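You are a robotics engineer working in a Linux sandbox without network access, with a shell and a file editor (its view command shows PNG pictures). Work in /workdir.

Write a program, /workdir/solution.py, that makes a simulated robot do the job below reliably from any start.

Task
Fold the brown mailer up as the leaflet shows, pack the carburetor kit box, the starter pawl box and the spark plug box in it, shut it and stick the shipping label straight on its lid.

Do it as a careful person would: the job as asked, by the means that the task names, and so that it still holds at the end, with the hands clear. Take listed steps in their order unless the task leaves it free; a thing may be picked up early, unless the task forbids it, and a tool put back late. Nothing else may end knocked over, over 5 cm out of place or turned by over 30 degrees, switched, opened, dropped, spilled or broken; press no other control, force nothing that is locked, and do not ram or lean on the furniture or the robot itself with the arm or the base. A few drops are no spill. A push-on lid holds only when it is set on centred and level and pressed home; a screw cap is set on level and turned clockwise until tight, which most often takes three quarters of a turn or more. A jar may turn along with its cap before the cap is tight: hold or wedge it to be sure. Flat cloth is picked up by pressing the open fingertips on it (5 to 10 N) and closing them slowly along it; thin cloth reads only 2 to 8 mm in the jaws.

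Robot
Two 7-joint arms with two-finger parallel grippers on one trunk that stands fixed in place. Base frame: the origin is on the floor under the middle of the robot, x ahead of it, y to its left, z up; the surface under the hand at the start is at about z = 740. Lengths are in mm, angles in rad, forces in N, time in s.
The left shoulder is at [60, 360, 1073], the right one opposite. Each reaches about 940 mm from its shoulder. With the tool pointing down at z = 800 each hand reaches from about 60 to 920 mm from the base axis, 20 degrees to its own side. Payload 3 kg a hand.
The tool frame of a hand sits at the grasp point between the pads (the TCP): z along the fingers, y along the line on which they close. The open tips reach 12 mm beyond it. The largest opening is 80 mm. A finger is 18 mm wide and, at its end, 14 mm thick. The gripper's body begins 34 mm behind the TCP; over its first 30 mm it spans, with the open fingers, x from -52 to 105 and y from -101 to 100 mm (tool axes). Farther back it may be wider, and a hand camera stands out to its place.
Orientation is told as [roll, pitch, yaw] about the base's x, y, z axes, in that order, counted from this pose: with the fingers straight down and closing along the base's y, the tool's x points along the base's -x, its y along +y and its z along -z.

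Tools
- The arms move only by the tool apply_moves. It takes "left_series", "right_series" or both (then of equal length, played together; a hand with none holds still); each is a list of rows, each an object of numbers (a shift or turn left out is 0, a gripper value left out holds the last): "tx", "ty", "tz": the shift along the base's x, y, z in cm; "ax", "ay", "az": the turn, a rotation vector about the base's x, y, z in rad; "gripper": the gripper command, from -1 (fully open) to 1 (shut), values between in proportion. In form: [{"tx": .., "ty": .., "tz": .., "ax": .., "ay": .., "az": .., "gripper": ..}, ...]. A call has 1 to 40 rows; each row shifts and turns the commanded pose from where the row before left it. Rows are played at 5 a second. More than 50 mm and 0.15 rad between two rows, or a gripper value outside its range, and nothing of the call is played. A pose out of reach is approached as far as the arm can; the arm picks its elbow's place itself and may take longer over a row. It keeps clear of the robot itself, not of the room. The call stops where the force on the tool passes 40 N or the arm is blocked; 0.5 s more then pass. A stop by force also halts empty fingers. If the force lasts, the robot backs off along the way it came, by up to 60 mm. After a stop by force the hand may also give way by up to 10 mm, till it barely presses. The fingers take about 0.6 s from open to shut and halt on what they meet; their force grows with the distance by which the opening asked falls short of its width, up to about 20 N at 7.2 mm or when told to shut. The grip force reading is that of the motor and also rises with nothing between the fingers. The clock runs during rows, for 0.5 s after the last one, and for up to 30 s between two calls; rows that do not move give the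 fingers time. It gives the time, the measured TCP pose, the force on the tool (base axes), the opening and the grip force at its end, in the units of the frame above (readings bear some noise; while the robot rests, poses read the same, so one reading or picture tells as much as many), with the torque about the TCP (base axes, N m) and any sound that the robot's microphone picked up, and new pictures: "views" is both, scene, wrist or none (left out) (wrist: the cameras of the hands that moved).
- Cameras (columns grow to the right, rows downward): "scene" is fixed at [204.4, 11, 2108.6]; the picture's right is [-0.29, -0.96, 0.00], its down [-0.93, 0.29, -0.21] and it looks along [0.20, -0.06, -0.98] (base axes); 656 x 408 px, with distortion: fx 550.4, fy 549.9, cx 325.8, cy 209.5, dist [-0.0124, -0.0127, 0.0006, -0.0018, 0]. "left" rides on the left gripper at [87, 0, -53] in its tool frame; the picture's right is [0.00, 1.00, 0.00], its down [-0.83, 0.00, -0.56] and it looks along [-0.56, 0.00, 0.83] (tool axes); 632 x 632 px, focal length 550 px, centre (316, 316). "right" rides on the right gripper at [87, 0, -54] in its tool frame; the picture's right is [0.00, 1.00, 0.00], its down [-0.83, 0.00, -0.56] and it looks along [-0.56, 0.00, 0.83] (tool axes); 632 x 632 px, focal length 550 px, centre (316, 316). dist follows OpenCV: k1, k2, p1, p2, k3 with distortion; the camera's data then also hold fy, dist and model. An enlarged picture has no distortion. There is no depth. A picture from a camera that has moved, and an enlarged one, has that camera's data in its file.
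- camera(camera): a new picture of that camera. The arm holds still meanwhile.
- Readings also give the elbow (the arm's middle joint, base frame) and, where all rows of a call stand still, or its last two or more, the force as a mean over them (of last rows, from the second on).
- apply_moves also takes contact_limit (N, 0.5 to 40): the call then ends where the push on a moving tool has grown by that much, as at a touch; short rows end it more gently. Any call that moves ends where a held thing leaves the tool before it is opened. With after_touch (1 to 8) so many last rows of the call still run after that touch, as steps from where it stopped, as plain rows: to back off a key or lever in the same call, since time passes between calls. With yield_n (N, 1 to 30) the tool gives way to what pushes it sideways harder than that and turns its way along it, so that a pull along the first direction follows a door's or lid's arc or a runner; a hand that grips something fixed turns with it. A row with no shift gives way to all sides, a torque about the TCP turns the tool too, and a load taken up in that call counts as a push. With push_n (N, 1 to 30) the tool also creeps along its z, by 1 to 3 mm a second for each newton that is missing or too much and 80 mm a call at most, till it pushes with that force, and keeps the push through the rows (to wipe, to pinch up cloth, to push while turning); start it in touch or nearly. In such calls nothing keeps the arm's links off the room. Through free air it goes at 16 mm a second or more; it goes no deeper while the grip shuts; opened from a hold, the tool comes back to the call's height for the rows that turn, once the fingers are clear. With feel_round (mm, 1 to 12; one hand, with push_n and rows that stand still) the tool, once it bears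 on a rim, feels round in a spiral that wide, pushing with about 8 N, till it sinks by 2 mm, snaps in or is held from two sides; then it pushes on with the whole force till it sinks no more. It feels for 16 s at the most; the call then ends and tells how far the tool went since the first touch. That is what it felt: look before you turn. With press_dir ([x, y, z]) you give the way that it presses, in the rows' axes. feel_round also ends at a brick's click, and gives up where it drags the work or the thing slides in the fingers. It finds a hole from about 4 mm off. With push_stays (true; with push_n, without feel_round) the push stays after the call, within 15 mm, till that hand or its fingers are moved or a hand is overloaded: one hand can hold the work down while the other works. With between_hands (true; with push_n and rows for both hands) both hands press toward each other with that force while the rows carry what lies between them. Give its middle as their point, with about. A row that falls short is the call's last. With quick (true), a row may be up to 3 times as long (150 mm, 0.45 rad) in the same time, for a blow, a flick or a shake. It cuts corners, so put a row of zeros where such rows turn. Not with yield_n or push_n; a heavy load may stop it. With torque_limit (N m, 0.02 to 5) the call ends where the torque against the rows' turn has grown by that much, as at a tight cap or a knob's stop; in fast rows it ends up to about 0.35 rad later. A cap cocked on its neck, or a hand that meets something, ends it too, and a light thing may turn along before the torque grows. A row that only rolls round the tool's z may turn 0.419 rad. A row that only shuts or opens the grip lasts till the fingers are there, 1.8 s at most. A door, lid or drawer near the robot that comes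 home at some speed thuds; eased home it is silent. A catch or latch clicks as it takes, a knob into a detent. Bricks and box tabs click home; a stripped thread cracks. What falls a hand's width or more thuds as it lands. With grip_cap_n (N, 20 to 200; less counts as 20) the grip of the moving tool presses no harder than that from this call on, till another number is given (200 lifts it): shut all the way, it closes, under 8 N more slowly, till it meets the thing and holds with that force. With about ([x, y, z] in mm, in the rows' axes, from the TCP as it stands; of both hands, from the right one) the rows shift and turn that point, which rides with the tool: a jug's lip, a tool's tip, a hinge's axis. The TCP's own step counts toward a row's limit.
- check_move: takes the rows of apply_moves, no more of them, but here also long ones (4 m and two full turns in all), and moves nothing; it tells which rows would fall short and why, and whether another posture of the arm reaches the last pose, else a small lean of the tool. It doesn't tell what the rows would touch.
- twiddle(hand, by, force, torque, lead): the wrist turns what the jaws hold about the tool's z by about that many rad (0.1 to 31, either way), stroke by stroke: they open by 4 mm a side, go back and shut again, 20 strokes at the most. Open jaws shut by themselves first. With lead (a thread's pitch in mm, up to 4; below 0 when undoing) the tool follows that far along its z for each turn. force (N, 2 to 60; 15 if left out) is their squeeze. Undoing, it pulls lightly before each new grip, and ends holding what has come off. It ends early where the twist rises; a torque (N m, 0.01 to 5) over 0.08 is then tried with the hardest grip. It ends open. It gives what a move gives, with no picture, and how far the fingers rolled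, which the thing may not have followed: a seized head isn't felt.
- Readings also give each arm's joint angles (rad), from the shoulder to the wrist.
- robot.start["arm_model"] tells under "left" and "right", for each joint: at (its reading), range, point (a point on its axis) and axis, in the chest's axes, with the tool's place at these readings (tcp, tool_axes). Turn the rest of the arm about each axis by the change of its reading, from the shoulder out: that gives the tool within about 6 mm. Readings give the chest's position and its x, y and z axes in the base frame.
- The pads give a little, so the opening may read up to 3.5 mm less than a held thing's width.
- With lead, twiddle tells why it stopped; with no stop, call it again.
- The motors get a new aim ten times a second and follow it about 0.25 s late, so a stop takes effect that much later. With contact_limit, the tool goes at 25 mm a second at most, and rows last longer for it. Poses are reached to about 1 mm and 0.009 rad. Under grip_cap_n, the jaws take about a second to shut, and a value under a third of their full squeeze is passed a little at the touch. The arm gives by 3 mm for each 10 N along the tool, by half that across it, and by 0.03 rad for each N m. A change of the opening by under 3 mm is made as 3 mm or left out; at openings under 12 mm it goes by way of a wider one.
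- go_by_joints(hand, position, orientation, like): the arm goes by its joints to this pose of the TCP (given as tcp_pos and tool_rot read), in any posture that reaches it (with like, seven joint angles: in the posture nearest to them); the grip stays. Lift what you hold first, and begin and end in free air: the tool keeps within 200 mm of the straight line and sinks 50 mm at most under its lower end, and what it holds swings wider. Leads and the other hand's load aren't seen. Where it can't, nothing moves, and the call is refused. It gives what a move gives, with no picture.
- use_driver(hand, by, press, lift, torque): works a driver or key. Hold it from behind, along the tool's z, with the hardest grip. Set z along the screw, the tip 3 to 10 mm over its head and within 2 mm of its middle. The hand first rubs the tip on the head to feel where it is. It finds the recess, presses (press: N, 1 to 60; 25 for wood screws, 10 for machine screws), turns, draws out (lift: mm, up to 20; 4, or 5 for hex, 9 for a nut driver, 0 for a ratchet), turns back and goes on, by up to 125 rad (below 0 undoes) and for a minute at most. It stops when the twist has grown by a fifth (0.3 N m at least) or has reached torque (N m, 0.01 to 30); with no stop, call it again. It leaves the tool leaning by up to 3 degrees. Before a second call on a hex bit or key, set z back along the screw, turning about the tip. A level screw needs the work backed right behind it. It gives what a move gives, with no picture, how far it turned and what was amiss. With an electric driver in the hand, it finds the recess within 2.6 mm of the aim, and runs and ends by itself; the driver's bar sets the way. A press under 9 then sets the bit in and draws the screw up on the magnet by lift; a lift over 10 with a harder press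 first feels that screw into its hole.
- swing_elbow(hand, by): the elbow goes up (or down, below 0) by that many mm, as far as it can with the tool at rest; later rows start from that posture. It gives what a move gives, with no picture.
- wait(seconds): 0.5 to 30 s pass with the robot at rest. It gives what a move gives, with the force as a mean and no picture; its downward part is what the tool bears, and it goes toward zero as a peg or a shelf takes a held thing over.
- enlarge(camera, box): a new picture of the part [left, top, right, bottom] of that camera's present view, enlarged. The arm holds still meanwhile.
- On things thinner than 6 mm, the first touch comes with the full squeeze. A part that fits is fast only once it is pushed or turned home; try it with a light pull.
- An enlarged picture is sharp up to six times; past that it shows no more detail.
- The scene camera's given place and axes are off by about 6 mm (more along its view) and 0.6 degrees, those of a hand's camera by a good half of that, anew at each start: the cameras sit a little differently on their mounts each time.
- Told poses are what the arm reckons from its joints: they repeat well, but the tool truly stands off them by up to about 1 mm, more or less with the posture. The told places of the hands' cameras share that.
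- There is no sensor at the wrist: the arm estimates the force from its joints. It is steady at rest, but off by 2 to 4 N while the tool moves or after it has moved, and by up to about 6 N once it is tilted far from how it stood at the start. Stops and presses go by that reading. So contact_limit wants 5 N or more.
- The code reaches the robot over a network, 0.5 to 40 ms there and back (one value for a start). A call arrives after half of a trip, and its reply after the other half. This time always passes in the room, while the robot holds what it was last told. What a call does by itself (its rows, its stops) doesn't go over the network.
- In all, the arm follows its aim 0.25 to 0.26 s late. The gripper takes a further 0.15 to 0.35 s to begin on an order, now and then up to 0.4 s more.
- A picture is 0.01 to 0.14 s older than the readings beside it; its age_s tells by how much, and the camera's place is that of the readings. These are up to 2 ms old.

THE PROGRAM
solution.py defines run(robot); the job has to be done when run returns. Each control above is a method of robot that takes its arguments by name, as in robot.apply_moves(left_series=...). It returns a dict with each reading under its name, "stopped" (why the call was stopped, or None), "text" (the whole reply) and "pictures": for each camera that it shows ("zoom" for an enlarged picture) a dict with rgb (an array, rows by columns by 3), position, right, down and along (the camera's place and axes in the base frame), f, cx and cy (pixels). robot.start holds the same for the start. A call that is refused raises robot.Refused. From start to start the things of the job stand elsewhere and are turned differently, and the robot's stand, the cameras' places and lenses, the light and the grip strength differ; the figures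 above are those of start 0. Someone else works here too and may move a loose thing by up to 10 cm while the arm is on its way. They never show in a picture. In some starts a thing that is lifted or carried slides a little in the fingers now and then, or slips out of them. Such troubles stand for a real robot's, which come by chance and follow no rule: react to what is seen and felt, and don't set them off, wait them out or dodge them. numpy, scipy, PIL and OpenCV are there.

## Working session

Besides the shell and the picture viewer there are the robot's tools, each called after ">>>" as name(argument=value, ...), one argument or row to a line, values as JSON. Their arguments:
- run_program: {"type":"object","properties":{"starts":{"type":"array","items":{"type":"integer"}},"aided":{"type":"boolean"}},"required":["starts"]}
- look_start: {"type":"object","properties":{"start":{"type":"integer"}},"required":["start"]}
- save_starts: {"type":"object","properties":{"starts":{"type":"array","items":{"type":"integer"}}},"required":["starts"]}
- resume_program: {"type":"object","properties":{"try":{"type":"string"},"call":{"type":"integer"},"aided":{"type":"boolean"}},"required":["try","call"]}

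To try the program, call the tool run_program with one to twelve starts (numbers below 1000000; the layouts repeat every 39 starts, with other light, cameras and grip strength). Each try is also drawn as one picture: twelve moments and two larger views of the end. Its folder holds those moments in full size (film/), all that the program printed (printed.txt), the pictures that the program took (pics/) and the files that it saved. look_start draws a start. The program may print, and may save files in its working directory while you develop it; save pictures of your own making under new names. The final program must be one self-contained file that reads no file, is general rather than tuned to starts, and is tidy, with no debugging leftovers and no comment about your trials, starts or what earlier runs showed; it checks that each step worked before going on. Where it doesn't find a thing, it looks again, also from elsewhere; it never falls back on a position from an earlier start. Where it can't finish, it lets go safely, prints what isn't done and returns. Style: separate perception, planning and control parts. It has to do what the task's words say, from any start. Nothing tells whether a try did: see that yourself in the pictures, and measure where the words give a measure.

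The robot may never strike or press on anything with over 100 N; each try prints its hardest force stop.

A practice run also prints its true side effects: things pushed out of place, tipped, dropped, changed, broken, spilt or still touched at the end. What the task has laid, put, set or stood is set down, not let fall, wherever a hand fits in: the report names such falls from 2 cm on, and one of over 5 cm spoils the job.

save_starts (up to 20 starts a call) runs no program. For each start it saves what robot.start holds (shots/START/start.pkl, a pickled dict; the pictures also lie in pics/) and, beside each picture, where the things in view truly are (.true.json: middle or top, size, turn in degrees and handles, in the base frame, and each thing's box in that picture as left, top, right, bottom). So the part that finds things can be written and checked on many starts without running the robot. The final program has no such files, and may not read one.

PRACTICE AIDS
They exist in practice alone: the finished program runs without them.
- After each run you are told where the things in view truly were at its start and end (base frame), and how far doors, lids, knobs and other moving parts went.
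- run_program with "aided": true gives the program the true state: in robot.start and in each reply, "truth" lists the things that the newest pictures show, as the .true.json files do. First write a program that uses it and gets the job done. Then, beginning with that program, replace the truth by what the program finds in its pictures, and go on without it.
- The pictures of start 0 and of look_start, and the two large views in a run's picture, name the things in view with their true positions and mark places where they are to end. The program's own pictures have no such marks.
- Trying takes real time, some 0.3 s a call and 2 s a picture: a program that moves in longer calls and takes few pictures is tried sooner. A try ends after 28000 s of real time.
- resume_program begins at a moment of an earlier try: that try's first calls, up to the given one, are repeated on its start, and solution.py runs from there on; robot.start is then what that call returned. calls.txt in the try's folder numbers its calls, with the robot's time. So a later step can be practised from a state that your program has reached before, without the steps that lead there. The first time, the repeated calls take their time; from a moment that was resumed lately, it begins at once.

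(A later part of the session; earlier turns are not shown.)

>>> resume_program(
  try="078_start87",
  call=487,
  aided=true,
)

```text
start 87: the program ran to its end; ended at 810 s after 46 calls; force stops 0; side effects: none; picture: runs/081_start87/film.png
truly, at the start (base frame, mm): brown mailer middle [519.0, -101.0, 741.0], turned -123.0 degrees; carburetor kit box middle [599.0, 283.0, 748.0], turned 43.0 degrees; brown mailer inside top [522.0, -104.0, 743.0], turned -123.0 degrees; starter pawl box middle [711.0, 253.0, 748.0], turned 40.0 degrees; spark plug box middle [621.0, 164.0, 751.0], turned -99.0 degrees; shipping label middle [504.0, -519.0, 815.0], turned -97.0 degrees; brown mailer right back ear middle [529.0, -255.0, 742.0], turned to 0.0 degrees (shut 90.0, open 0.0); brown mailer left inner wall middle [629.0, 68.0, 742.0], turned to 0.0 degrees (shut 90.0, open 0.0); brown mailer right outer wall middle [447.0, -211.0, 741.0], turned to 0.0 degrees (shut 90.0, open 0.0); brown mailer right wall top middle [428.0, -241.0, 741.0], turned to 0.0 degrees (shut 90.0, open 0.0); brown mailer right inner wall middle [408.0, -271.0, 742.0], turned to 0.0 degrees (shut 90.0, open 0.0); brown mailer left wall top middle [610.0, 38.0, 742.0], turned to 0.0 degrees (shut 90.0, open 0.0); brown mailer right lid wing middle [615.0, -297.0, 741.0], turned to 0.0 degrees (shut 90.0, open 0.0); brown mailer left front ear middle [508.0, 52.0, 741.0], turned to 0.0 degrees (shut 90.0, open 0.0); brown mailer left outer wall middle [590.0, 8.0, 742.0], turned to 0.0 degrees (shut 90.0, open 0.0); brown mailer back wall middle [598.0, -153.0, 741.0], turned to -0.0 degrees (shut 90.0, open 0.0)
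truly, at the end (base frame, mm): brown mailer middle [427.0, -29.0, 741.0], turned -89.0 degrees; shipping label middle [504.0, -519.0, 815.0], turned -97.0 degrees; brown mailer left wall top middle [426.0, 67.0, 807.0], turned to 84.3 degrees (shut 90.0, open 0.0); brown mailer right wall top middle [428.0, -124.0, 807.0], turned to 88.3 degrees (shut 90.0, open 0.0); brown mailer left outer wall middle [426.0, 70.0, 774.0], turned to 89.6 degrees (shut 90.0, open 0.0); brown mailer right outer wall middle [428.0, -127.0, 774.0], turned to 89.6 degrees (shut 90.0, open 0.0); brown mailer left lid wing middle [426.0, 59.0, 781.0], turned to 89.1 degrees (shut 90.0, open 0.0); brown mailer left inner wall middle [426.0, 63.0, 775.0], turned to 95.1 degrees (shut 90.0, open 0.0); brown mailer right lid wing middle [428.0, -116.0, 781.0], turned to 89.1 degrees (shut 90.0, open 0.0); brown mailer right inner wall middle [428.0, -120.0, 775.0], turned to 91.1 degrees (shut 90.0, open 0.0); brown mailer left front ear middle [392.0, 66.0, 773.0], turned to 89.5 degrees (shut 90.0, open 0.0); brown mailer right front ear middle [394.0, -124.0, 773.0], turned to 89.5 degrees (shut 90.0, open 0.0); brown mailer lid middle [427.0, -29.0, 805.0], turned to 90.3 degrees (shut 90.0, open 0.0); label feeder middle [537.0, -523.0, 777.0], turned -97.0 degrees; brown mailer back wall middle [488.0, -28.0, 774.0], turned to 91.1 degrees (shut 90.0, open 0.0); brown mailer tuck flap middle [368.0, -29.0, 774.0], turned to 89.3 degrees (shut 90.0, open 0.0)
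truly, parts that move: brown mailer right back ear turns from 90 (shut) to 0 (open) degrees: 0 at the start, -1 to 149.2 on the way, 89.6 at the end; brown mailer left inner wall turns from 90 (shut) to 0 (open) degrees: 0 at the start, 0 to 109.8 on the way, 95.1 at the end; brown mailer right outer wall turns from 90 (shut) to 0 (open) degrees: 0 at the start, 0 to 90.4 on the way, 89.6 at the end; brown mailer right wall top turns from 90 (shut) to 0 (open) degrees: 0 at the start, -0.1 to 98.9 on the way, 88.3 at the end; brown mailer right inner wall turns from 90 (shut) to 0 (open) degrees: 0 at the start, 0 to 106.8 on the way, 91.1 at the end; brown mailer left wall top turns from 90 (shut) to 0 (open) degrees: 0 at the start, -0.1 to 86.9 on the way, 84.3 at the end; brown mailer right lid wing turns from 90 (shut) to 0 (open) degrees: 0 at the start, 0 to 148.9 on the way, 89.1 at the end; brown mailer left front ear turns from 90 (shut) to 0 (open) degrees: 0 at the start, -19.8 to 150.2 on the way, 89.5 at the end
1.3   71.9] [-1. -3. 16.] [0.1, 0.2, 0.2] [26, 118, 86] [429. -30.]
12 L [ -1.  16. 149.] [ 1. -1.  3.] 39.9 R [ -24.5 -111.3   71.8] [-1. -2. 17.] [0.1, 0.2, 0.2] [29, 120, 86] [429. -30.]
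13 L [ -5.  16. 146.] [ 1. -1.  3.] 39.9 R [ -24.5 -111.3   71.8] [-1. -3. 17.] [0.1, 0.2, 0.2] [32, 120, 87] [429. -30.]
14 L [-10.  17. 141.] [ 1. -2.  4.] 40.1 R [ -24.5 -111.2   71.8] [ 0. -4. 18.] [0.1, 0.2, 0.2] [36, 120, 87] [429. -30.]
15 L [-16.  16. 134.] [ 0. -2.  3.] 40.1 R [ -24.5 -111.1   71.8] [-1. -1. 21.] [0.2, 0.3, 0.2] [42, 120, 88] [429. -30.]
16 L [-22.  17. 127.] [ 1. -3.  3.] 40.1 R [ -24.5 -111.2   71.8] [-1. -2. 17.] [0.1, 0.3, 0.2] [47, 120, 88] [429. -30.]
17 L [-27.  17. 119.] [-2. -1.  5.] 39.9 R [ -24.5 -111.3   71.8] [-1. -3. 16.] [0.1, 0.2, 0.2] [52, 121, 88] [429. -30.]
18 L [-31.  17. 112.] [-2. -1.  4.] 39.9 R [ -24.5 -111.2   71.8] [-1. -3. 17.] [0.1, 0.3, 0.2] [57, 121, 88] [429. -30.]
19 L [-34.  17. 104.] [-3. -0.  3.] 39.9 R [ -24.5 -111.3   71.7] [-1. -3. 17.] [0.1, 0.3, 0.1] [63, 121, 89] [429. -30.]
20 L [-37.  17.  94.] [-2. -1.  4.] 42.0 R [ -24.5 -111.4   71.8] [-1. -2. 17.] [0.1, 0.3, 0.1] [68, 119, 89] [429. -30.]
1 L [-37.  17.  96.] [-2.  0.  3.] 42.2 R [ -24.5 -111.4   71.8] [-1. -3. 17.] [0.1, 0.3, 0.2] [68, 116, 89] [429. -30.]
2 L [-36.  17.  98.] [-4. -0.  4.] 42.2 R [ -24.4 -111.4   71.8] [-1. -2. 17.] [0.1, 0.3, 0.1] [68, 114, 89] [429. -30.]
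3 L [-37.  17. 100.] [-1. -2.  3.] 42.6 R [ -24.4 -111.2   71.7] [ 0. -3. 21.] [0.1, 0.4, 0.1] [68, 111, 89] [429. -30.]
4 L [-39.  17.  98.] [ 1. -0.  1.] 55.6 R [ -24.5 -111.3   71.7] [-1. -2. 17.] [0.1, 0.3, 0.1] [67, 104, 89] [429. -30.]
5 L [-40.  16.  97.] [3. 0. 2.] 56.1 R [ -23.4 -112.2   70.7] [-1. -2. 16.] [0.1, 0.3, 0.2] [68, 104, 89] [428. -29.]
6 L [-43.  16.  96.] [2. 0. 0.] 55.9 R [ -23.4 -112.3   70.6] [-1. -2. 17.] [0.1, 0.3, 0.2] [70, 103, 89] [428. -29.]
7 L [-46.  16.  95.] [ 2. -0.  0.] 55.9 R [ -23.3 -112.3   71.6] [-1. -2. 16.] [0.1, 0.3, 0.2] [72, 102, 89] [428. -29.]
8 L [-49.  16.  92.] [1. 0. 1.] 55.6 R [ -23.3 -112.3   71.5] [-1. -2. 16.] [0.1, 0.3, 0.1] [75, 101, 89] [428. -29.]
9 L [-51.  16.  91.] [1. 0. 2.] 55.6 R [ -23.3 -112.3   71.5] [ 0. -2. 16.] [0.1, 0.4, 0.2] [76, 100, 89] [428. -29.]
10 L [-53.  16.  88.] [ 2. -1.  1.] 55.9 R [ -23.4 -112.1   70.5] [ 1. -3. 17.] [0.1, 0.4, 0.1] [79, 99, 89] [428. -29.]
11 L [-55.  16.  86.] [ 3. -1.  0.] 55.9 R [ -22.4 -112.    70.5] [ 1. -2. 17.] [0.1, 0.4, 0.1] [80, 98, 89] [427. -29.]
undone [] 810s
```

```bash
cd /workdir; ls; wc -l src/*; cat mk.sh; ls runs | tail -20
```

```text
__pycache__
dev
mk.sh
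pics
runs
shots
solution.py
src
start0
tools
v
   402 src/10_geometry.py
   149 src/20_perception.py
   235 src/22_track.py
    98 src/25_things.py
    45 src/28_eyes.py
   576 src/30_planning.py
   177 src/40_control.py
   741 src/50_job.py
    84 src/90_dev.py
  2507 total
#!/bin/bash
# mk.sh "TRUTH=2;UNTIL=99;ATTEMPTS=1" [run:step ...]   |   mk.sh final
cd /workdir
if [ "$1" = final ]; then cat src/[1-5]*.py > solution.py; else
cat src/[1-5]*.py src/90_dev.py > solution.py; echo "TRUTH=1;UNTIL=99;$1" >> solution.py; shift
python3 - "$@" >> solution.py <<'P'
import sys,pickle,zlib,base64,glob
S=[]
for a in sys.argv[1:]:
    r,i,*k=a.split(':');st=[s for s in pickle.load(open(f'runs/{r}/states.pkl','rb')) if s['step']==int(i)][int(k[0]) if k else 0];S.append(st);print(r,'call',st['n'],st['clock'],file=sys.stderr)
print(f"STATES=pickle.loads(zlib.decompress(base64.b64decode({base64.b64encode(zlib.compress(pickle.dumps(S)))!r})))")
P
fi
python3 -m py_compile solution.py && echo ok
077_start60
077_start67
077_start70
077_start76
077_start77
078_start104
078_start106
078_start109
078_start114
078_start116
078_start83
078_start84
078_start87
078_start90
078_start94
078_start96
078_start99
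079_start83
080_start83
081_start87
```

```bash
cd /workdir; cat src/50_job.py
```

```text
# ======================================================================================
# The job
# ======================================================================================

ENDS = {-1: "front", 1: "back"}
LID_CREASES = ("back wall", "lid", "tuck flap")
ATTEMPTS = 6


class Step(NamedTuple):
    name: str
    action: object
    creases: tuple = ()


class Workplace:
    """What is known of the things on the table, and the motions that several steps share."""

    def __init__(self, robot):
        self.arms = Arms(robot)
        self.eyes = Eyes(self.arms)
        self.mailer = self.edge = self.end = self.label = self.places = None
        self.boxes = {}
        self.views = []                  # the newest pictures of the mailer
        self.load = None                 # the hand that holds a box, and that box's name
        self.nip = None                  # how the right hand holds the label
        self.laid_with = None            # how it held the label that it has laid
        self.label_print = None

    def frame(self, hand):
        return self.mailer.frame.of(hand)

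    def fold(self, crease):
        return self.mailer.folds[crease]

    @property
    def feeder(self):
        return self.label.outline(FEEDER)

    @property
    def free_hands(self):
        return [hand for hand in HANDS if hand not in (self.nip and "right", self.load and self.load[0])]

    # ---- looking

    def look(self, worked=None):
        """Find the mailer anew; `worked` gives the expected angles of creases that have moved."""
        expected = self.mailer.folded(worked or {})
        self.views = self.eyes.around(expected)
        mailer = track_mailer(self.views, expected, worked or {})
        if mailer is None:
            raise Failed("the mailer is not where it was expected")
        self.mailer = mailer

    def look_again(self, creases):
        """Find the mailer after a mishap, from more and more places."""
        self.views = [self.eyes.take("scene"), *self.eyes.around(self.mailer)]
        for hand, target in itertools.product(self.free_hands, (self.mailer[:2], (self.edge + 250, 0))):
            mailer = track_mailer(self.views, self.mailer, creases)
            if mailer:
                self.mailer = mailer
                return
            self.views += self.view_from(hand, target, 90, 330)
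            self.arms.travel(hand, rest_pose(hand))
        raise Failed("the mailer is nowhere to be seen")

    def confirm(self):
        """Make sure, just before touching it, that the mailer has not been moved."""
        seen = track_mailer(self.eyes.around(self.mailer), self.mailer, {})
        if seen and np.any(abs(wrap(vec(*seen[:3]) - self.mailer[:3])) > (6, 6, 3.5)):
            self.mailer = seen
            raise Failed("the mailer has been moved")

    def check(self, crease, least):
        if self.fold(crease) < least:
            raise Failed(f"the {crease} stays at {self.fold(crease):.0f} degrees")

    def view_from(self, hand, target, turn, height=260):
        self.arms.travel(hand, viewing_pose(hand, target, turn, height))
        return [self.eyes.take(hand), self.eyes.take("scene")]

    def search(self, finder, views, hand):
        """What `finder` finds in the views, or else in new ones from all over this hand's side."""
        found = finder(views)
        for x, y in itertools.product((480, 700), (430, 230)):
            if found is None:
                views = views + self.view_from(hand, (x, -SIDE[hand] * y), 90, 300)
                found = finder(views)
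        if found is None:
            raise Failed("it is nowhere to be seen")
        return found

    # ---- getting about, and holding the mailer

    def stand_by(self, *hands):
        for hand in hands:
            pose = standby_pose(hand, self.mailer, self.arms.aim[hand].width)
            if np.linalg.norm(pose.p - self.arms.aim[hand].p) > 15:
                self.arms.travel(hand, pose)

    def go_round(self, hand, pose, ready_for=None):
        """Travel to a pose, round the lid once that may stand up."""
        path = round_the_lid(hand, self.mailer, self.arms.aim[hand], pose)
        self.arms.travel(hand, *path if self.fold("front wall") > 20 else [pose], ready_for=ready_for)

    def press(self, hand, pose, force, confirmed=False):
        """Hold the card down; `pose` has the fingertips at the table's height."""
        self.arms.travel(hand, pose + 125 * Z)
        if not confirmed:
            self.confirm()
        self.arms.go(hand, *[pose + height * Z for height in (90, 60, 40, 29, 22)])
        self.arms.hold_down(hand, force)

    def pinch(self, hand, across=0):
        """Take the front wall; returns the frame in which the hand holds it."""
        frame = self.frame(hand).moved(-across)
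        self.arms.travel(hand, wall_pinch(frame, 40, height=120), swivel=40)
        self.confirm()
        self.arms.go(hand, wall_pinch(frame, 40, height=70), wall_pinch(frame, 36), step=15)
        self.arms.go(hand, *[wall_pinch(frame, width) for width in (18, 18, 8, 8, 8, 0, 0, 0, 0)])
        if not 1.5 < self.arms.width(hand) < 4.5:
            raise Failed("the fingers missed the front wall")
        self.arms.forget_trail()
        return frame

    def unpinch(self, hand, frame):
        self.arms.go(hand, *[wall_pinch(frame, 30)] * 4, wall_pinch(frame, 30, height=130), step=25)
        self.arms.forget_trail()

    def is_at(self, place):
        return np.linalg.norm(vec(*place) - self.mailer[:2]) < 12 and abs(wrap(self.mailer.yaw + 90)) < 4

    def shift(self, hand, frame, place):
        """Slide the pinched mailer along the table; returns the frame in which the hand now holds it."""
        if self.is_at(place):
            return frame
        goal = Mailer(*place, -90, self.mailer.folds)
        frame = goal.frame.of(hand).moved(*self.frame(hand).local(frame.origin)[:2])
        self.arms.go(hand, wall_pinch(frame, 0), step=8, turn=2, carrying=True)
        self.arms.forget_trail()
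        self.mailer = goal
        return frame

    def bring_to(self, place):
        """Slide the mailer, by its front wall, back to a place that it has strayed far from."""
        if np.linalg.norm(vec(*place) - self.mailer[:2]) > 30 or abs(wrap(self.mailer.yaw + 90)) > 8:
            self.stand_by(*HANDS)
            held = self.pinch("right", FAR_PINCH if min(place[1], self.mailer.y) < 90 else 0)
            self.unpinch("right", self.shift("right", held, place))
            self.stand_by("right")
            self.look()

    def set_down(self, hand, box, pose_at):
        """Lower the held box till it touches, and let go; `pose_at` takes a height and an opening."""
        self.arms.go(hand, pose_at(0, box.size[1] - 8), step=5, contact_limit=8, carrying=True)
        above = self.arms.aim[hand].p[2] - pose_at(0, 0).p[2]
        if above > box.size[2] + 12:
            raise Failed("the box is held up on its way down")
        opened = self.arms.aim[hand].grip(box.size[1] + 12)
        self.load = None
        self.arms.go(hand, *[opened] * 4, pose_at(125, opened.width), step=25)

    def set_on_table(self, hand, name, box):
        self.go_round(hand, box_grasp(hand, box, 60, -8), ready_for=box_grasp(hand, box, 0, -8))
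        self.set_down(hand, box, lambda above, width: box_grasp(hand, box, above, width - box.size[1]))
        self.boxes[name] = box

    # ---- mishaps

    def put_back(self):
        """Set a box that is still in the hand down where it was taken."""
        if self.load:
            hand, name = self.load
            if abs(self.arms.width(hand) - self.boxes[name].size[1]) < 5.5:
                self.arms.lift(hand, max(TABLE + 125 - self.arms.aim[hand].p[2], 15))
                self.set_on_table(hand, name, self.boxes[name])
            self.load = None

    def relieve(self, hand):
        self.arms.resume_from_measured(hand)
        if self.arms.force(hand)[2] > 9:
            self.arms.go(hand, self.arms.aim[hand] + 12 * Z)

    def let_go(self, hand):
        self.arms.grip(hand, min(self.arms.width(hand) + 24, 80))
        if self.arms.aim[hand].p[2] < TABLE + 130:
            self.arms.go(hand, self.arms.aim[hand].drawn_back(70), step=15)

    def withdraw(self, hand):
        if self.arms.width(hand) < 15:
            raise Failed(f"the {hand} hand does not open")
        self.arms.lift(hand, max(TABLE + 190 - self.arms.aim[hand].p[2], 15))
        if self.mailer:
            self.go_round(hand, standby_pose(hand, self.mailer, self.arms.aim[hand].width))
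        else:
            self.arms.unfold(hand, rest_pose(hand))

    def back_off(self, blocked):
        """Get the hands clear of the work, as far as each part of that can be done; what they carry stays held."""
        def attempt(action, *arguments):
            try:
                action(*arguments)
            except Failed as failure:
                print(f"Backing off: {failure}")

        attempt(self.arms.retrace if blocked and not self.load else self.put_back)
        outer_first = sorted(self.free_hands, key=lambda hand: self.arms.aim[hand].p[1] * SIDE[hand])
        for hand in outer_first:
            attempt(self.relieve, hand)
            attempt(self.let_go, hand)
        for hand in outer_first:
            attempt(self.withdraw, hand)


class Job(Workplace):
    """The steps of the job. Each checks its result, and can be begun again after `back_off`."""

    def steps(self):
        do = functools.partial
        return [Step("find the things", self.survey),
                Step("slide the blank to the table's edge", self.place_blank),
                Step("fold the front wall up", self.fold_front_wall, ("front wall",)),
                Step("raise the lid", self.raise_lid, LID_CREASES),
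                Step("fold the back wall up", self.fold_back_wall, LID_CREASES),
                *[Step(f"fold the {hand} {ENDS[end]} ear in", do(self.fold_ear, hand, end),
                       (f"{hand} {ENDS[end]} ear",)) for hand in ("right", "left") for end in (1, -1)],
                *[Step(f"roll the {hand} side in", do(self.roll_side, hand),
                       ("back wall", *(f"{hand} {part}" for part in STRIP))) for hand in HANDS],
                *[Step(f"pack the {name}", do(self.pack, name)) for name in BOX_SIZES],
                *[Step(f"fold the {hand} lid wing in", do(self.fold_wing, hand), ("lid", f"{hand} lid wing"))
                  for hand in HANDS],
                Step("fold the tuck flap", self.fold_flap, LID_CREASES[1:]),
                Step("shut the lid", self.shut_lid, (*LID_CREASES[1:], "left lid wing", "right lid wing")),
                Step("stick the label on the lid", self.stick_label)]

    # ---- finding the things, and sliding the blank

    def survey(self):
        for hand in HANDS:
            self.arms.unfold(hand, rest_pose(hand))
        views = [self.eyes.take(camera) for camera in ("scene", *HANDS)]
        blank = self.search(find_blank, views, "left")
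        views += [self.eyes.close_up(blank.corners), *self.view_from("left", (650, 370), 0, 300)]
        for hand in HANDS:
            for turn in (0, 180):
                views += self.view_from(hand, place_of(blank)[:2], turn)
            self.arms.travel(hand, rest_pose(hand))
        blank = self.eyes.calibrate(views, blank)
        if blank is None:
            raise Failed("the pictures of the blank do not agree")
        self.edge, self.end = find_table_edge(views), find_table_end(views)
        self.arms.kinematics["left"].wall = self.end
        self.label = self.search(find_label, views, "right")
        for name in BOX_SIZES:
            self.boxes[name] = self.search(lambda views: find_box(views, name, self.edge), views, "left")
        self.mailer = blank

    def place_blank(self):
        self.places = plan_work_places(self.edge, self.feeder, self.mailer.y)
        for _ in range(12):
            path = plan_slide(place_of(self.mailer), self.places, self.edge, self.end, self.feeder,
                              self.boxes.values())
            hindering = np.flatnonzero(boxes_in_the_way(path, self.places, self.boxes.values()))
            if len(hindering):
                self.park_box(list(self.boxes)[hindering[0]], path)
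            elif np.all(abs(path[-1] - path[0]) < (6, 15, 3)):
                return
            else:
                self.stroke(path)
        raise Failed("the blank does not follow the hands")

    def stroke(self, path):
        """Slide the blank under both hands, along as much of the path as they can follow."""
        count, grasp = plan_stroke(path, self.edge, self.feeder)
        if count < 2:
            raise Failed("the hands find no place on the blank")
        hovering = pressing_poses(path[0], grasp, 150)
        pressing = [pressing_poses(place, grasp, 0.5) for place in path[:count]]
        for hand in sorted(HANDS, key=lambda hand: -np.linalg.norm(hovering[hand].p - self.arms.aim[OTHER[hand]].p)):
            self.arms.travel(hand, hovering[hand])
        self.look()
        if np.linalg.norm(wrap(place_of(self.mailer) - path[0])) > 8:
            return
        self.arms.move({hand: [pressing[0][hand] + height * Z for height in (110, 70, 40, 22, 12, 6, 3, 0, 0)]
                        for hand in HANDS})
        with contextlib.suppress(Blocked):                # where the card catches, the stroke ends early
            self.arms.move({hand: [poses[hand] for poses in (*pressing[1:], pressing[-1])] for hand in HANDS}, step=7)
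        gaps = [sum(np.linalg.norm(poses[hand].p - self.arms.aim[hand].p) for hand in HANDS) for poses in pressing]
        self.arms.move({hand: [self.arms.aim[hand] + height * Z for height in (12, 160)] for hand in HANDS})
        self.arms.forget_trail()
        self.mailer = blank_at(path[np.argmin(gaps)])
        self.look()

    # ---- the small boxes

    def other_boxes(self, name):
        return [box for other, box in self.boxes.items() if other != name]

    def find_box_again(self, name):
        """The box as seen from close above it, and the hand that stands there."""
        for _ in range(4):
            hand = "left" if self.boxes[name].y > self.mailer.y - 100 else "right"
            lookout = box_lookout(hand, self.boxes[name], self.edge)
            far = np.linalg.norm(self.arms.aim[hand].p[:2] - lookout.p[:2]) > 110
            (self.go_round if far else self.arms.travel)(hand, lookout, ready_for=lookout + -110 * Z)
            views = [self.eyes.take(hand), self.eyes.take("scene")]
            self.boxes = {other: find_box(views, other, self.edge) or box for other, box in self.boxes.items()}
            box = self.boxes[name] = self.search(lambda views: find_box(views, name, self.edge), views, hand)
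            if np.linalg.norm(box_lookout(hand, box, self.edge).p - self.arms.aim[hand].p) < 25:
                return box, hand
        raise Failed(f"the {name} does not keep still")

    def draw_box(self, hand, name):
< truncated lines 316-455 >
..._ear(frame, end, wall, 70, 6), step=12)
        self.arms.go(hand, self.arms.aim[hand].drawn_back(65), step=25)
        self.stand_by(hand)
        if end > 0:
            self.arms.lift(other, 130)
        else:
            self.unpinch(other, held)
        self.look({ear: 88, "back wall": min(self.fold("back wall"), 68)})
        self.check(ear, 72)

    def raise_side(self, hand, held):
        """The other hand tips the mailer, so that a finger gets under the side strip."""
        frame, other = self.frame(hand), OTHER[hand]
        self.arms.move({other: [wall_pinch(held, 0, roll) for roll in (4, 8, 12, 12, 12, 12)],
                        hand: [under_strip(frame, *place) for place in
                               ((250, 110), (250, 100), (250, 90), (250, 80), (242, 65), (224, 65))]},
                       step=10, turn=4, carrying=True)
        self.arms.move({other: [wall_pinch(held, 0, roll) for roll in (8, 4, 0)],
                        hand: [under_strip(frame, u, 65) for u in (223, 220, 216)]}, turn=2, carrying=True)
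        self.arms.go(hand, *[on_side(frame, *key) for key in SIDE_RAISING], step=8)

    def square_back_wall(self, hand):
        """Press on a back ear's top edge, which draws the back wall upright; returns the way to let it go."""
        frame, wall = self.frame(hand), self.fold("back wall")
        self.arms.travel(hand, on_ear_top(frame, wall, 70) + frame.way(0, -25), on_ear_top(frame, wall, 35))
        self.arms.go(hand, on_ear_top(frame, wall, 8), step=9)
        self.arms.bear(hand, 14, push_stays=True)
        offset = self.arms.aim[hand].p - on_ear_top(frame, wall).p
        self.arms.bear(hand, 14, *[on_ear_top(frame, angle) + offset for angle in (*np.linspace(wall, 90, 8)[1:], 90)],
                       push_stays=True)
        return [on_ear_top(frame, angle, above) + offset for angle, above in ((85, 3), (80, 8), (80, 90))]

    def lock_side(self, hand):
        """Squeeze the doubled wall, and press it down with the palm till its tabs snap in."""
        frame = self.frame(hand)
        for height in (33, 29, 37):
            self.arms.go(hand, *[squeezing(frame, height, width) for width in (31, 31, 26, 22, 18, 14, 14, 14, 14)],
                         step=7, turn=5)
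            self.arms.go(hand, frame.pose(98, 0, 28.5, width=14), *[round_side(frame, 28.5, 0)] * 5, turn=5)
            if 7 < self.arms.width(hand) < 11.5:
                break
            self.arms.grip(hand, 24)
        else:
            raise Failed("the inner wall does not come down")
        self.arms.go(hand, *[round_side(frame, height, 7) for height in (25, 22, 20, 19, 19, 19, 17.5, 17.5)])
        self.arms.go(hand, *[round_side(frame, 17.5, 12)] * 5)
        self.arms.go(hand, *[self.arms.aim[hand].grip(30)] * 4, frame.pose(96, 0, 130, width=30),
                     frame.pose(170, -10, 150, width=30), step=25)

    def is_locked(self, hand):
        outer, top, inner = (self.fold(f"{hand} {part}") for part in STRIP)
        return outer > 82 and top + inner > 160

    def roll_side(self, hand):
        other, (outer, top, inner) = OTHER[hand], [f"{hand} {part}" for part in STRIP]
        if self.is_locked(hand):
            return
        first, clicks = not self.is_locked(other), self.arms.clicks
        self.bring_to(self.places.sides)
        self.arms.travel(hand, under_strip(self.frame(hand), 255, 135))
        held = self.pinch(other)
        self.look()
        self.raise_side(hand, held)
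        if first:
            self.arms.go(hand, *[on_side(self.frame(hand), *key) for key in SIDE_CREASING], step=10)
            self.unpinch(other, held)
            letting_go = self.square_back_wall(other)
            self.look({"back wall": 91, outer: 39, top: 2, inner: 2})
        self.arms.go(hand, *[on_side(self.frame(hand), *key) for key in (SIDE_RAISING[-1], *SIDE_OVER_EARS)],
                     step=7, turn=5)
        if first:
            self.arms.go(other, *letting_go, step=20)
        self.arms.go(hand, *[on_side(self.frame(hand), *key) for key in SIDE_DOWN], step=5, turn=5)
        self.lock_side(hand)
        if not first:
            self.unpinch(other, held)
        self.stand_by(hand, other)
        self.look({"back wall": 85, outer: 90, top: 90, inner: 90})
        if self.arms.clicks > clicks and self.fold(outer) > 82:
            self.mailer = self.mailer.folded({top: 87, inner: 92})
        if not self.is_locked(hand):
            raise Failed("the inner wall has not locked")

    # ---- the lid

    def pinch_flap(self, hand, outward):
        frame = self.frame(hand)
        pinch = functools.partial(flap_pinch, frame, outward, Lid.of(self.mailer), self.fold("tuck flap"))
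        self.arms.travel(hand, pinch(100, 50) + frame.way(90, -30), pinch(85, 50), swivel=40)
        self.confirm()
        self.arms.go(hand, pinch(30, 50), step=15)
        self.arms.go(hand, *[pinch(30, width) for width in (20, 20, 0, 0, 0, 0, 0)])
        if not 1.5 < self.arms.width(hand) < 4.5:
            raise Failed("the fingers missed the tuck flap")

    def release_flap(self, hand):
        opened = self.arms.aim[hand].grip(40)
        self.arms.go(hand, *[opened] * 4, opened.drawn_back(60), step=20)
        self.arms.go(hand, opened.drawn_back(70) + self.frame(hand).way(130, -20))

    def fold_wing(self, hand):
        self.stand_by(*HANDS)
        self.bring_to(self.places.packing)
        wing, frame, lid = f"{hand} lid wing", self.frame(hand), Lid.of(self.mailer)
        first = self.fold(wing) - 18
        self.pinch_flap(OTHER[hand], 15)
        self.arms.travel(hand, on_wing(frame, lid, first, 90) + frame.way(40, -20), on_wing(frame, lid, first, 60),
                         swivel=62)
        self.arms.go(hand, on_wing(frame, lid, first), step=15)
        self.arms.go(hand, *[on_wing(frame, lid, angle) for angle in range(0, 151, 15) if angle > first], step=9)
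        self.arms.wait(5)
        self.arms.go(hand, *[on_wing(frame, lid, angle) for angle in (130, 110, 90, 75)],
                     on_wing(frame, lid, 75, 70), step=14)
        self.arms.go(hand, self.arms.aim[hand] + frame.way(110, -60))
        self.stand_by(hand)
        self.release_flap(OTHER[hand])
        self.stand_by(OTHER[hand])
        self.look({wing: 88, "lid": self.fold("lid")})
        self.check(wing, 80)

    def hold_rim(self, hand):
        frame = self.frame(hand)
        self.arms.travel(hand, rim_holder(frame, 120) + frame.way(20, -10), swivel=40)
        self.confirm()
        self.arms.go(hand, rim_holder(frame, 80), step=9)
        self.arms.hold_down(hand, 18, 8)

    def fold_flap(self):
        hand, holder = lid_hands(self.mailer)
        frame, lid, first = self.frame(hand), Lid.of(self.mailer), self.fold("tuck flap")
        self.hold_rim(holder)
        self.pinch_flap(hand, -10)
        pinch = functools.partial(flap_pinch, frame, -10, radius=30, width=0)
        self.arms.go(hand, *[pinch(lid.at(np.interp(flap - first, (0, 50), (lid.slope, 47))), flap)
                             for flap in range(10, 111, 10) if flap > first])
        self.arms.wait(4)
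        self.arms.go(hand, *[pinch(lid.at(slope), flap) for slope, flap in ((49, 100), (52, 85), (56, 68))])
        opened = self.arms.aim[hand].grip(36)
        self.arms.go(hand, *[opened] * 4, opened.drawn_back(55), step=20)
        self.look({"lid": 56 - lid.wall, "tuck flap": 65})
        self.check("tuck flap", 45)

    def tuck_in(self, hand):
        """Swing the lid down with its flap held folded, till the flap is behind the front wall."""
        frame, lid = self.frame(hand), Lid(90, Lid.of(self.mailer).slope)
        flap = np.clip(self.fold("tuck flap"), 52, 70)
        self.arms.travel(hand, peg(frame, lid.at(max(lid.slope, 85)), flap, 25, 60), peg(frame, lid, flap, 25, 45),
                         peg(frame, lid, flap, 25, 20), swivel=40)
        slopes = np.linspace(lid.slope, np.clip(135, lid.slope, lid.slope + 18), 4)
        self.arms.go(hand, *[peg(frame, lid.at(slope), angle, loose) for slope, angle, loose in
                             zip(slopes, (flap, 85, 100, 114), (25, 16, 8, 2))], step=8)
        self.arms.go(hand, *[peg(frame, lid.at(slope), 116) for slope in (100, 110, 120, 130, 140, 150, 155, 160)
                             if slope > slopes[-1]], step=9)
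        pegged = self.arms.aim[hand]
        _, v, z = frame.local(pegged.p + pegged.axes @ vec(0, -SIDE[hand] * pegged.width / 2, TIP))
        self.arms.go(hand, on_lid(frame, v - 1, z - 1, 18, pegged.width), on_lid(frame, v - 3, z - 3, 14),
                     on_lid(frame, -28, 80, 10), step=4, turn=5)

    def shut_lid(self):
        hand, holder = lid_hands(self.mailer)
        if self.arms.force(holder)[2] < 9:
            self.hold_rim(holder)
        frame = self.frame(hand)
        if Lid.of(self.mailer).slope < 156:
            self.tuck_in(hand)
        else:
            self.arms.travel(hand, on_lid(frame, -32, 150))
        self.arms.go(hand, on_lid(frame, -32, 72), step=4)
        self.arms.go(hand, on_lid(frame, -32, 65), step=2)
        self.arms.go(hand, on_lid(frame, -32, 140), step=20)
        self.arms.lift(holder, 80)
        self.stand_by(*HANDS)
        self.look({"back wall": 90, "lid": 90, "tuck flap": 90})
        if Lid.of(self.mailer).slope < 170:
            raise Failed("the lid stays open")

    # ---- the label

    def take_label(self):
        """Nip the label by the end that overhangs the feeder."""
        self.arms.travel("right", viewing_pose("right", self.label.origin[:2], 90, 230))
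        view, expected = self.eyes.take("right"), self.label
        frame = self.label = self.search(find_label, [view, self.eyes.take("scene")], "right")
        if np.linalg.norm(frame.origin - expected.origin) > 25:
            raise Failed("the label feeder has been moved")
        self.label_print = print_map(view, frame.origin, frame.axes)
        nip = plan_nip(self.arms.kinematics["right"], frame)
        v, z = -50 + 14 * sin(nip.lean), -14 * cos(nip.lean) - 3
        width = (4 - z) / sin(nip.lean)
        self.arms.travel("right", nip.pose(frame, -45, 110, width), ready_for=nip.pose(frame, -40, -13))
        offset = find_print(self.eyes.take("right"), self.label_print, frame.origin, frame.axes)
        if offset is None or abs(offset).max() > 5:
            raise Failed("the label feeder has been moved")
        self.arms.go("right", nip.pose(frame, v - 22, z + 30, width), nip.pose(frame, v - 22, z, width), step=20)
        self.arms.go("right", nip.pose(frame, v, z, width), step=6)
        self.arms.go("right", nip.pose(frame, v, z + 9, width), nip.pose(frame, v, z + 14, width / 2),
                     *[nip.pose(frame, v + 2, z + 18)] * 4, step=5)
        self.arms.go("right", *[nip.pose(frame, *place) for place in ((-30, 30), (-15, 70), (-5, 130))], step=12)
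        if find_print(self.eyes.take("right"), self.label_print, frame.origin, frame.axes) is not None:
            raise Failed("the label stays on the feeder")
        self.nip = nip

    def show_label(self):
        """Hold the label over the lid, and see how it sits in the fingers."""
        place = label_place(self.mailer)
        self.stand_by("left")
        self.arms.travel("right", self.nip.pose(place, *LABEL_SHOWN), ready_for=self.nip.pose(place, *LABEL_LAID))
        self.look()
        self.arms.travel("left", dabbing(place, 112, 170, 15), ready_for=dabbing(place, LABEL_PINNED, 0))
        middle, axes = self.nip.label_at(place, *LABEL_SHOWN)
        offset = find_print(self.eyes.take("left"), self.label_print, middle, axes, LABEL_SAG)
        self.nip = None if offset is None else self.nip.slid(*offset)
        if self.nip is None:
            raise Failed("the label is not in the fingers")
        self.confirm()

    def lay_label(self):
        """Lay the far end first. The glue holds on to the lower finger, so the left hand pins the label down."""
        if self.nip is None:
            self.take_label()
        self.show_label()
        place, nipped = label_place(self.mailer), self.nip.pose
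        self.arms.go("right", nipped(place, -7, 90), step=15)
        self.nip, self.laid_with = None, self.nip
        self.arms.go("right", *[nipped(place, *spot) for spot in ((-7, 75), (-17, 50), LABEL_LAID)], step=8)
        self.arms.go("left", dabbing(place, 80, 62), *[dabbing(place, LABEL_PINNED, height) for height in (14, 2)],
                     step=20)
        self.arms.hold_down("left", 14, 8)
        self.arms.go("right", *[nipped(place, *spot, 16) for spot in (*[LABEL_LAID] * 4, (-67, 16), (-97, 40))], step=7)
        self.arms.lift("right", 110)
        self.arms.grip("right", 0)       # a label that has come away with the finger is nipped again
        self.stand_by("right")

    def press_label(self):
        """Dab the label down from the end that sticks already."""
        place = label_place(self.mailer)
        if self.arms.aim["left"].p[2] > place.origin[2] + 40:
            self.arms.travel("left", dabbing(place, LABEL_PINNED, 85))
        for v in (22, 7, -8, -21, -32, -42):
            self.arms.go("left", self.arms.aim["left"] + 12 * Z, dabbing(place, v, 1), step=15)
            self.arms.bear("left", 8)
        self.arms.lift("left", 100)
        self.stand_by("left")

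    def label_offset(self):
        """How far the label on the lid is from its place (across, along, turn); None if it is not there."""
        self.look()
        place = label_place(self.mailer)
        offsets = (find_print(view, self.label_print, place.origin, place.axes, reach=40) for view in self.views)
        return next((offset for offset in offsets if offset is not None), None)

    def stick_label(self):
        if self.laid_with is None:
            self.lay_label()
        self.press_label()
        offset = self.label_offset()
        if offset is None:
            self.nip, self.laid_with = self.laid_with, None
            raise Failed("the label is not on the lid")
        if np.any(abs(offset) > (28, 11, 6)):
            raise Failed("the label is askew or off the lid's edge")


def carry_out(job, steps):
    """Do the steps in turn, each with a few attempts; returns those that are not done."""
    for index, step in enumerate(steps):
        for attempt in range(ATTEMPTS):
            try:
                if attempt and job.mailer:
                    job.put_back()
                    job.look_again(step.creases)
                step.action()
                break
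            except Failed as failure:
                print(f"Trying to {step.name}: {failure}")
                if attempt == ATTEMPTS - 1:
                    job.nip = None
                job.back_off(isinstance(failure, Blocked))
        else:
            return steps[index:]
    return []


def run(robot):
    job = Job(robot)
    undone = carry_out(job, job.steps())
    print("Not done: " + "; ".join(step.name for step in undone) if undone else "The job is done.")
```

```bash
cd /workdir; sed -n 312,460p src/50_job.py
```

```text
                return box, hand
        raise Failed(f"the {name} does not keep still")

    def draw_box(self, hand, name):
        """Draw a box, under the fingertips, to where the hand gets round it."""
        shift = plan_drawing(hand, self.boxes[name], self.other_boxes(name), self.mailer, self.edge, self.end)
        on_top = drawing_pose(hand, self.boxes[name], shift)
        self.arms.travel(hand, on_top + 115 * Z)
        self.arms.go(hand, *[on_top + height * Z for height in (80, 45, 22, 10, 4, 0, -2.5)])
        self.arms.go(hand, *[on_top + (shift - 2.5 * Z)] * 2, step=8)
        self.arms.lift(hand, 115)
        self.boxes[name] = self.boxes[name].shifted(shift)

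    def pick_box(self, name):
        """Lift a box; returns the hand that holds it."""
        for _ in range(5):
            box, hand = self.find_box_again(name)
            if max(overreach(hand, box, self.edge), crowding(hand, box, self.other_boxes(name), self.mailer)) > 0:
                self.draw_box(hand, name)
                continue
            self.arms.go(hand, *[box_grasp(hand, box, above, GRIP_PLAY) for above in (80, 28)], step=25)
            if not self.arms.go(hand, box_grasp(hand, box, 0, GRIP_PLAY), step=5, contact_limit=8):
                self.arms.grip(hand, box.size[1] - 8)
                if abs(self.arms.width(hand) - box.size[1]) < 5:
                    self.load = hand, name
                    self.arms.go(hand, box_grasp(hand, box, 105, -8), step=22, carrying=True)
                    return hand
                self.arms.grip(hand, box.size[1] + GRIP_PLAY)
            self.arms.lift(hand, 100)
        raise Failed(f"the fingers do not get hold of the {name}")

    def park_box(self, name, path):
        spot = plan_parking(self.boxes[name], self.other_boxes(name), path, self.places, self.edge, self.end)
        if spot is None:
            raise Failed(f"there is no room for the {name}")
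        for hand in HANDS:
            self.arms.travel(hand, rest_pose(hand))
        self.set_on_table(self.pick_box(name), name, self.boxes[name]._replace(x=spot.x, y=spot.y))

    def pack(self, name):
        if not box_in_mailer(self.views, name, self.mailer):
            self.bring_to(self.places.packing)
            hand = self.pick_box(name)
            box, pose_at = self.boxes[name], functools.partial(packing_pose, self.mailer.frame, name)
            self.go_round(hand, pose_at(95, box.size[1] - 8))
            self.confirm()
            self.set_down(hand, box, pose_at)
            self.look()
            if not box_in_mailer(self.views, name, self.mailer):
                raise Failed(f"the {name} is not in the mailer")
        del self.boxes[name]

    # ---- the front and back walls

    def fold_front_wall(self):
        if abs(self.mailer.x - self.edge - 100) > 9 or abs(wrap(self.mailer.yaw + 90)) > 5:
            self.place_blank()
        aside = np.clip(self.mailer.y - np.interp(self.mailer.x, (360, 440), (25, -80)), -40, 32)
        frame = self.frame("right").moved(aside)
        outside = behind(frame, -1, WALL_CREASE + WALL + 12, 0, 28)
        self.stand_by("left")
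        self.arms.travel("right", outside + 110 * Z, ready_for=on_wall(frame, -1, 70))
        self.press("left", self.frame("left").pose(-aside, 21, 0, 180, (14, 26)), 27)
        self.arms.go("right", *[outside + height * Z for height in (75, 45, 28, 20)])
        if self.arms.go("right", outside + -12 * Z, step=5, contact_limit=7):
            self.edge -= 16
            raise Failed("the blank does not overhang the table")
        self.arms.go("right", *[under_front_wall(frame, angle) for angle in (0, 8, 18, 30, 42, 52)],
                     *[on_wall(frame, -1, angle) for angle in range(70, 151, 10)], step=8)
        self.arms.wait(6)
        self.arms.go("right", *[on_wall(frame, -1, angle) for angle in (125, 100, 70)], step=15)
        self.arms.lift("right", 90)
        self.arms.lift("left", 130)
        self.arms.travel("left", scoop(self.frame("left"), 125, 150))
        self.look({"front wall": 84})
        self.check("front wall", 72)

    def hold_base(self):
        self.press("right", self.frame("right").pose(-20, -30, 0, 0, (0, -14)), 25, confirmed=True)

    def raise_lid(self):
        """Tip the blank to get a finger under the tuck flap, and swing that up."""
        if self.fold("back wall") > 30:
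            return
        self.arms.travel("left", scoop(self.frame("left"), 125, 150))
        held = self.shift("right", self.pinch("right", FAR_PINCH), self.places.back)
        self.look()
        frame, tipped = self.frame("left"), functools.partial(tipping_blank, self.frame("right"), wall_pinch(held, 0))
        self.arms.move({"right": [tipped(angle) for angle in (4, 8, 12, 15, 15, 15)],
                        "left": [scoop(frame, *place) for place in
                                 ((120, 130), (115, 110), (108, 90), (100, 70), (90, 14), (60, 12))]},
                       step=10, turn=4, carrying=True)
        self.arms.move({"right": [tipped(angle) for angle in (10, 5, 2, 0)],
                        "left": [scoop(frame, 62, 14), *[scoop_swing(frame, angle) for angle in (12, 16, 21)]]},
                       step=7, turn=2.5, carrying=True)
        self.unpinch("right", held)
        self.hold_base()
        self.arms.go("left", *[scoop_swing(frame, angle) for angle in range(25, 91, 5)], step=10)
        self.arms.wait(4)
        self.arms.go("left", *[behind_flap(frame.moved(32), angle) for angle in (86, 75, 65, 55, 46, 37)], step=15)
        self.look({"back wall": 44})
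        self.check("back wall", 30)

    def fold_back_wall(self):
        if self.fold("back wall") > 60:
            return
        frame = self.frame("left").moved(32)
        way = way_behind_lid(frame, self.fold("back wall"))
        if self.arms.force("right")[2] < 9:
            self.hold_base()
        if np.linalg.norm(way[0].p - self.arms.aim["left"].p) > 70:
            del way[0]
            self.go_round("left", way[0] + 50 * Z)
        self.arms.go("left", *way, step=15)
        self.arms.go("left", *[on_wall(frame, 1, angle) for angle in (80, 90, 100, 110, 120, 130, 140, 145, 150)],
                     step=5)
        self.arms.wait(10)
        self.arms.go("left", *[on_wall(frame, 1, angle) for angle in (130, 110, 90, 70)],
                     behind(frame, 1, 162, 45, 30), leanest("left", lambda lean: behind(frame, 1, 222, 160, lean), 20),
                     step=12)
        self.arms.go("left", self.arms.aim["left"] + frame.way(230, -20, 20))
        self.arms.lift("right", 140)
        self.stand_by("right", "left")
        self.look({"back wall": 75, "lid": -22})
        self.check("back wall", 60)

    # ---- the ears and the sides

    def fold_ear(self, hand, end):
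        self.bring_to(self.places.sides)
        other, ear = OTHER[hand], f"{hand} {ENDS[end]} ear"
        frame, wall, first = self.frame(hand), self.fold(f"{ENDS[end]} wall"), self.fold(ear) - 8
        start = on_ear(frame, end, wall, first, 7)
        self.arms.travel(hand, start.drawn_back(130), swivel=55 if end > 0 else 30)
        if end > 0:
            self.press(other, strip_holder(self.frame(other), 0), 12)
        else:
            held = self.pinch(other)
            self.arms.go(other, wall_pinch(held, 0) + -3.5 * Z)
        self.arms.go(hand, *[start.drawn_back(distance) for distance in (95, 60, 36, 20, 9, 0)])
        self.arms.go(hand, *[on_ear(frame, end, wall, angle) for angle in range(0, 151, 15) if angle > first], step=8)
        self.arms.wait(6)
        self.arms.go(hand, *[on_ear(frame, end, wall, angle) for angle in (130, 110, 90, 70)],
                     on_ear(frame, end, wall, 70, 6), step=12)
        self.arms.go(hand, self.arms.aim[hand].drawn_back(65), step=25)
        self.stand_by(hand)
        if end > 0:
            self.arms.lift(other, 130)
        else:
```

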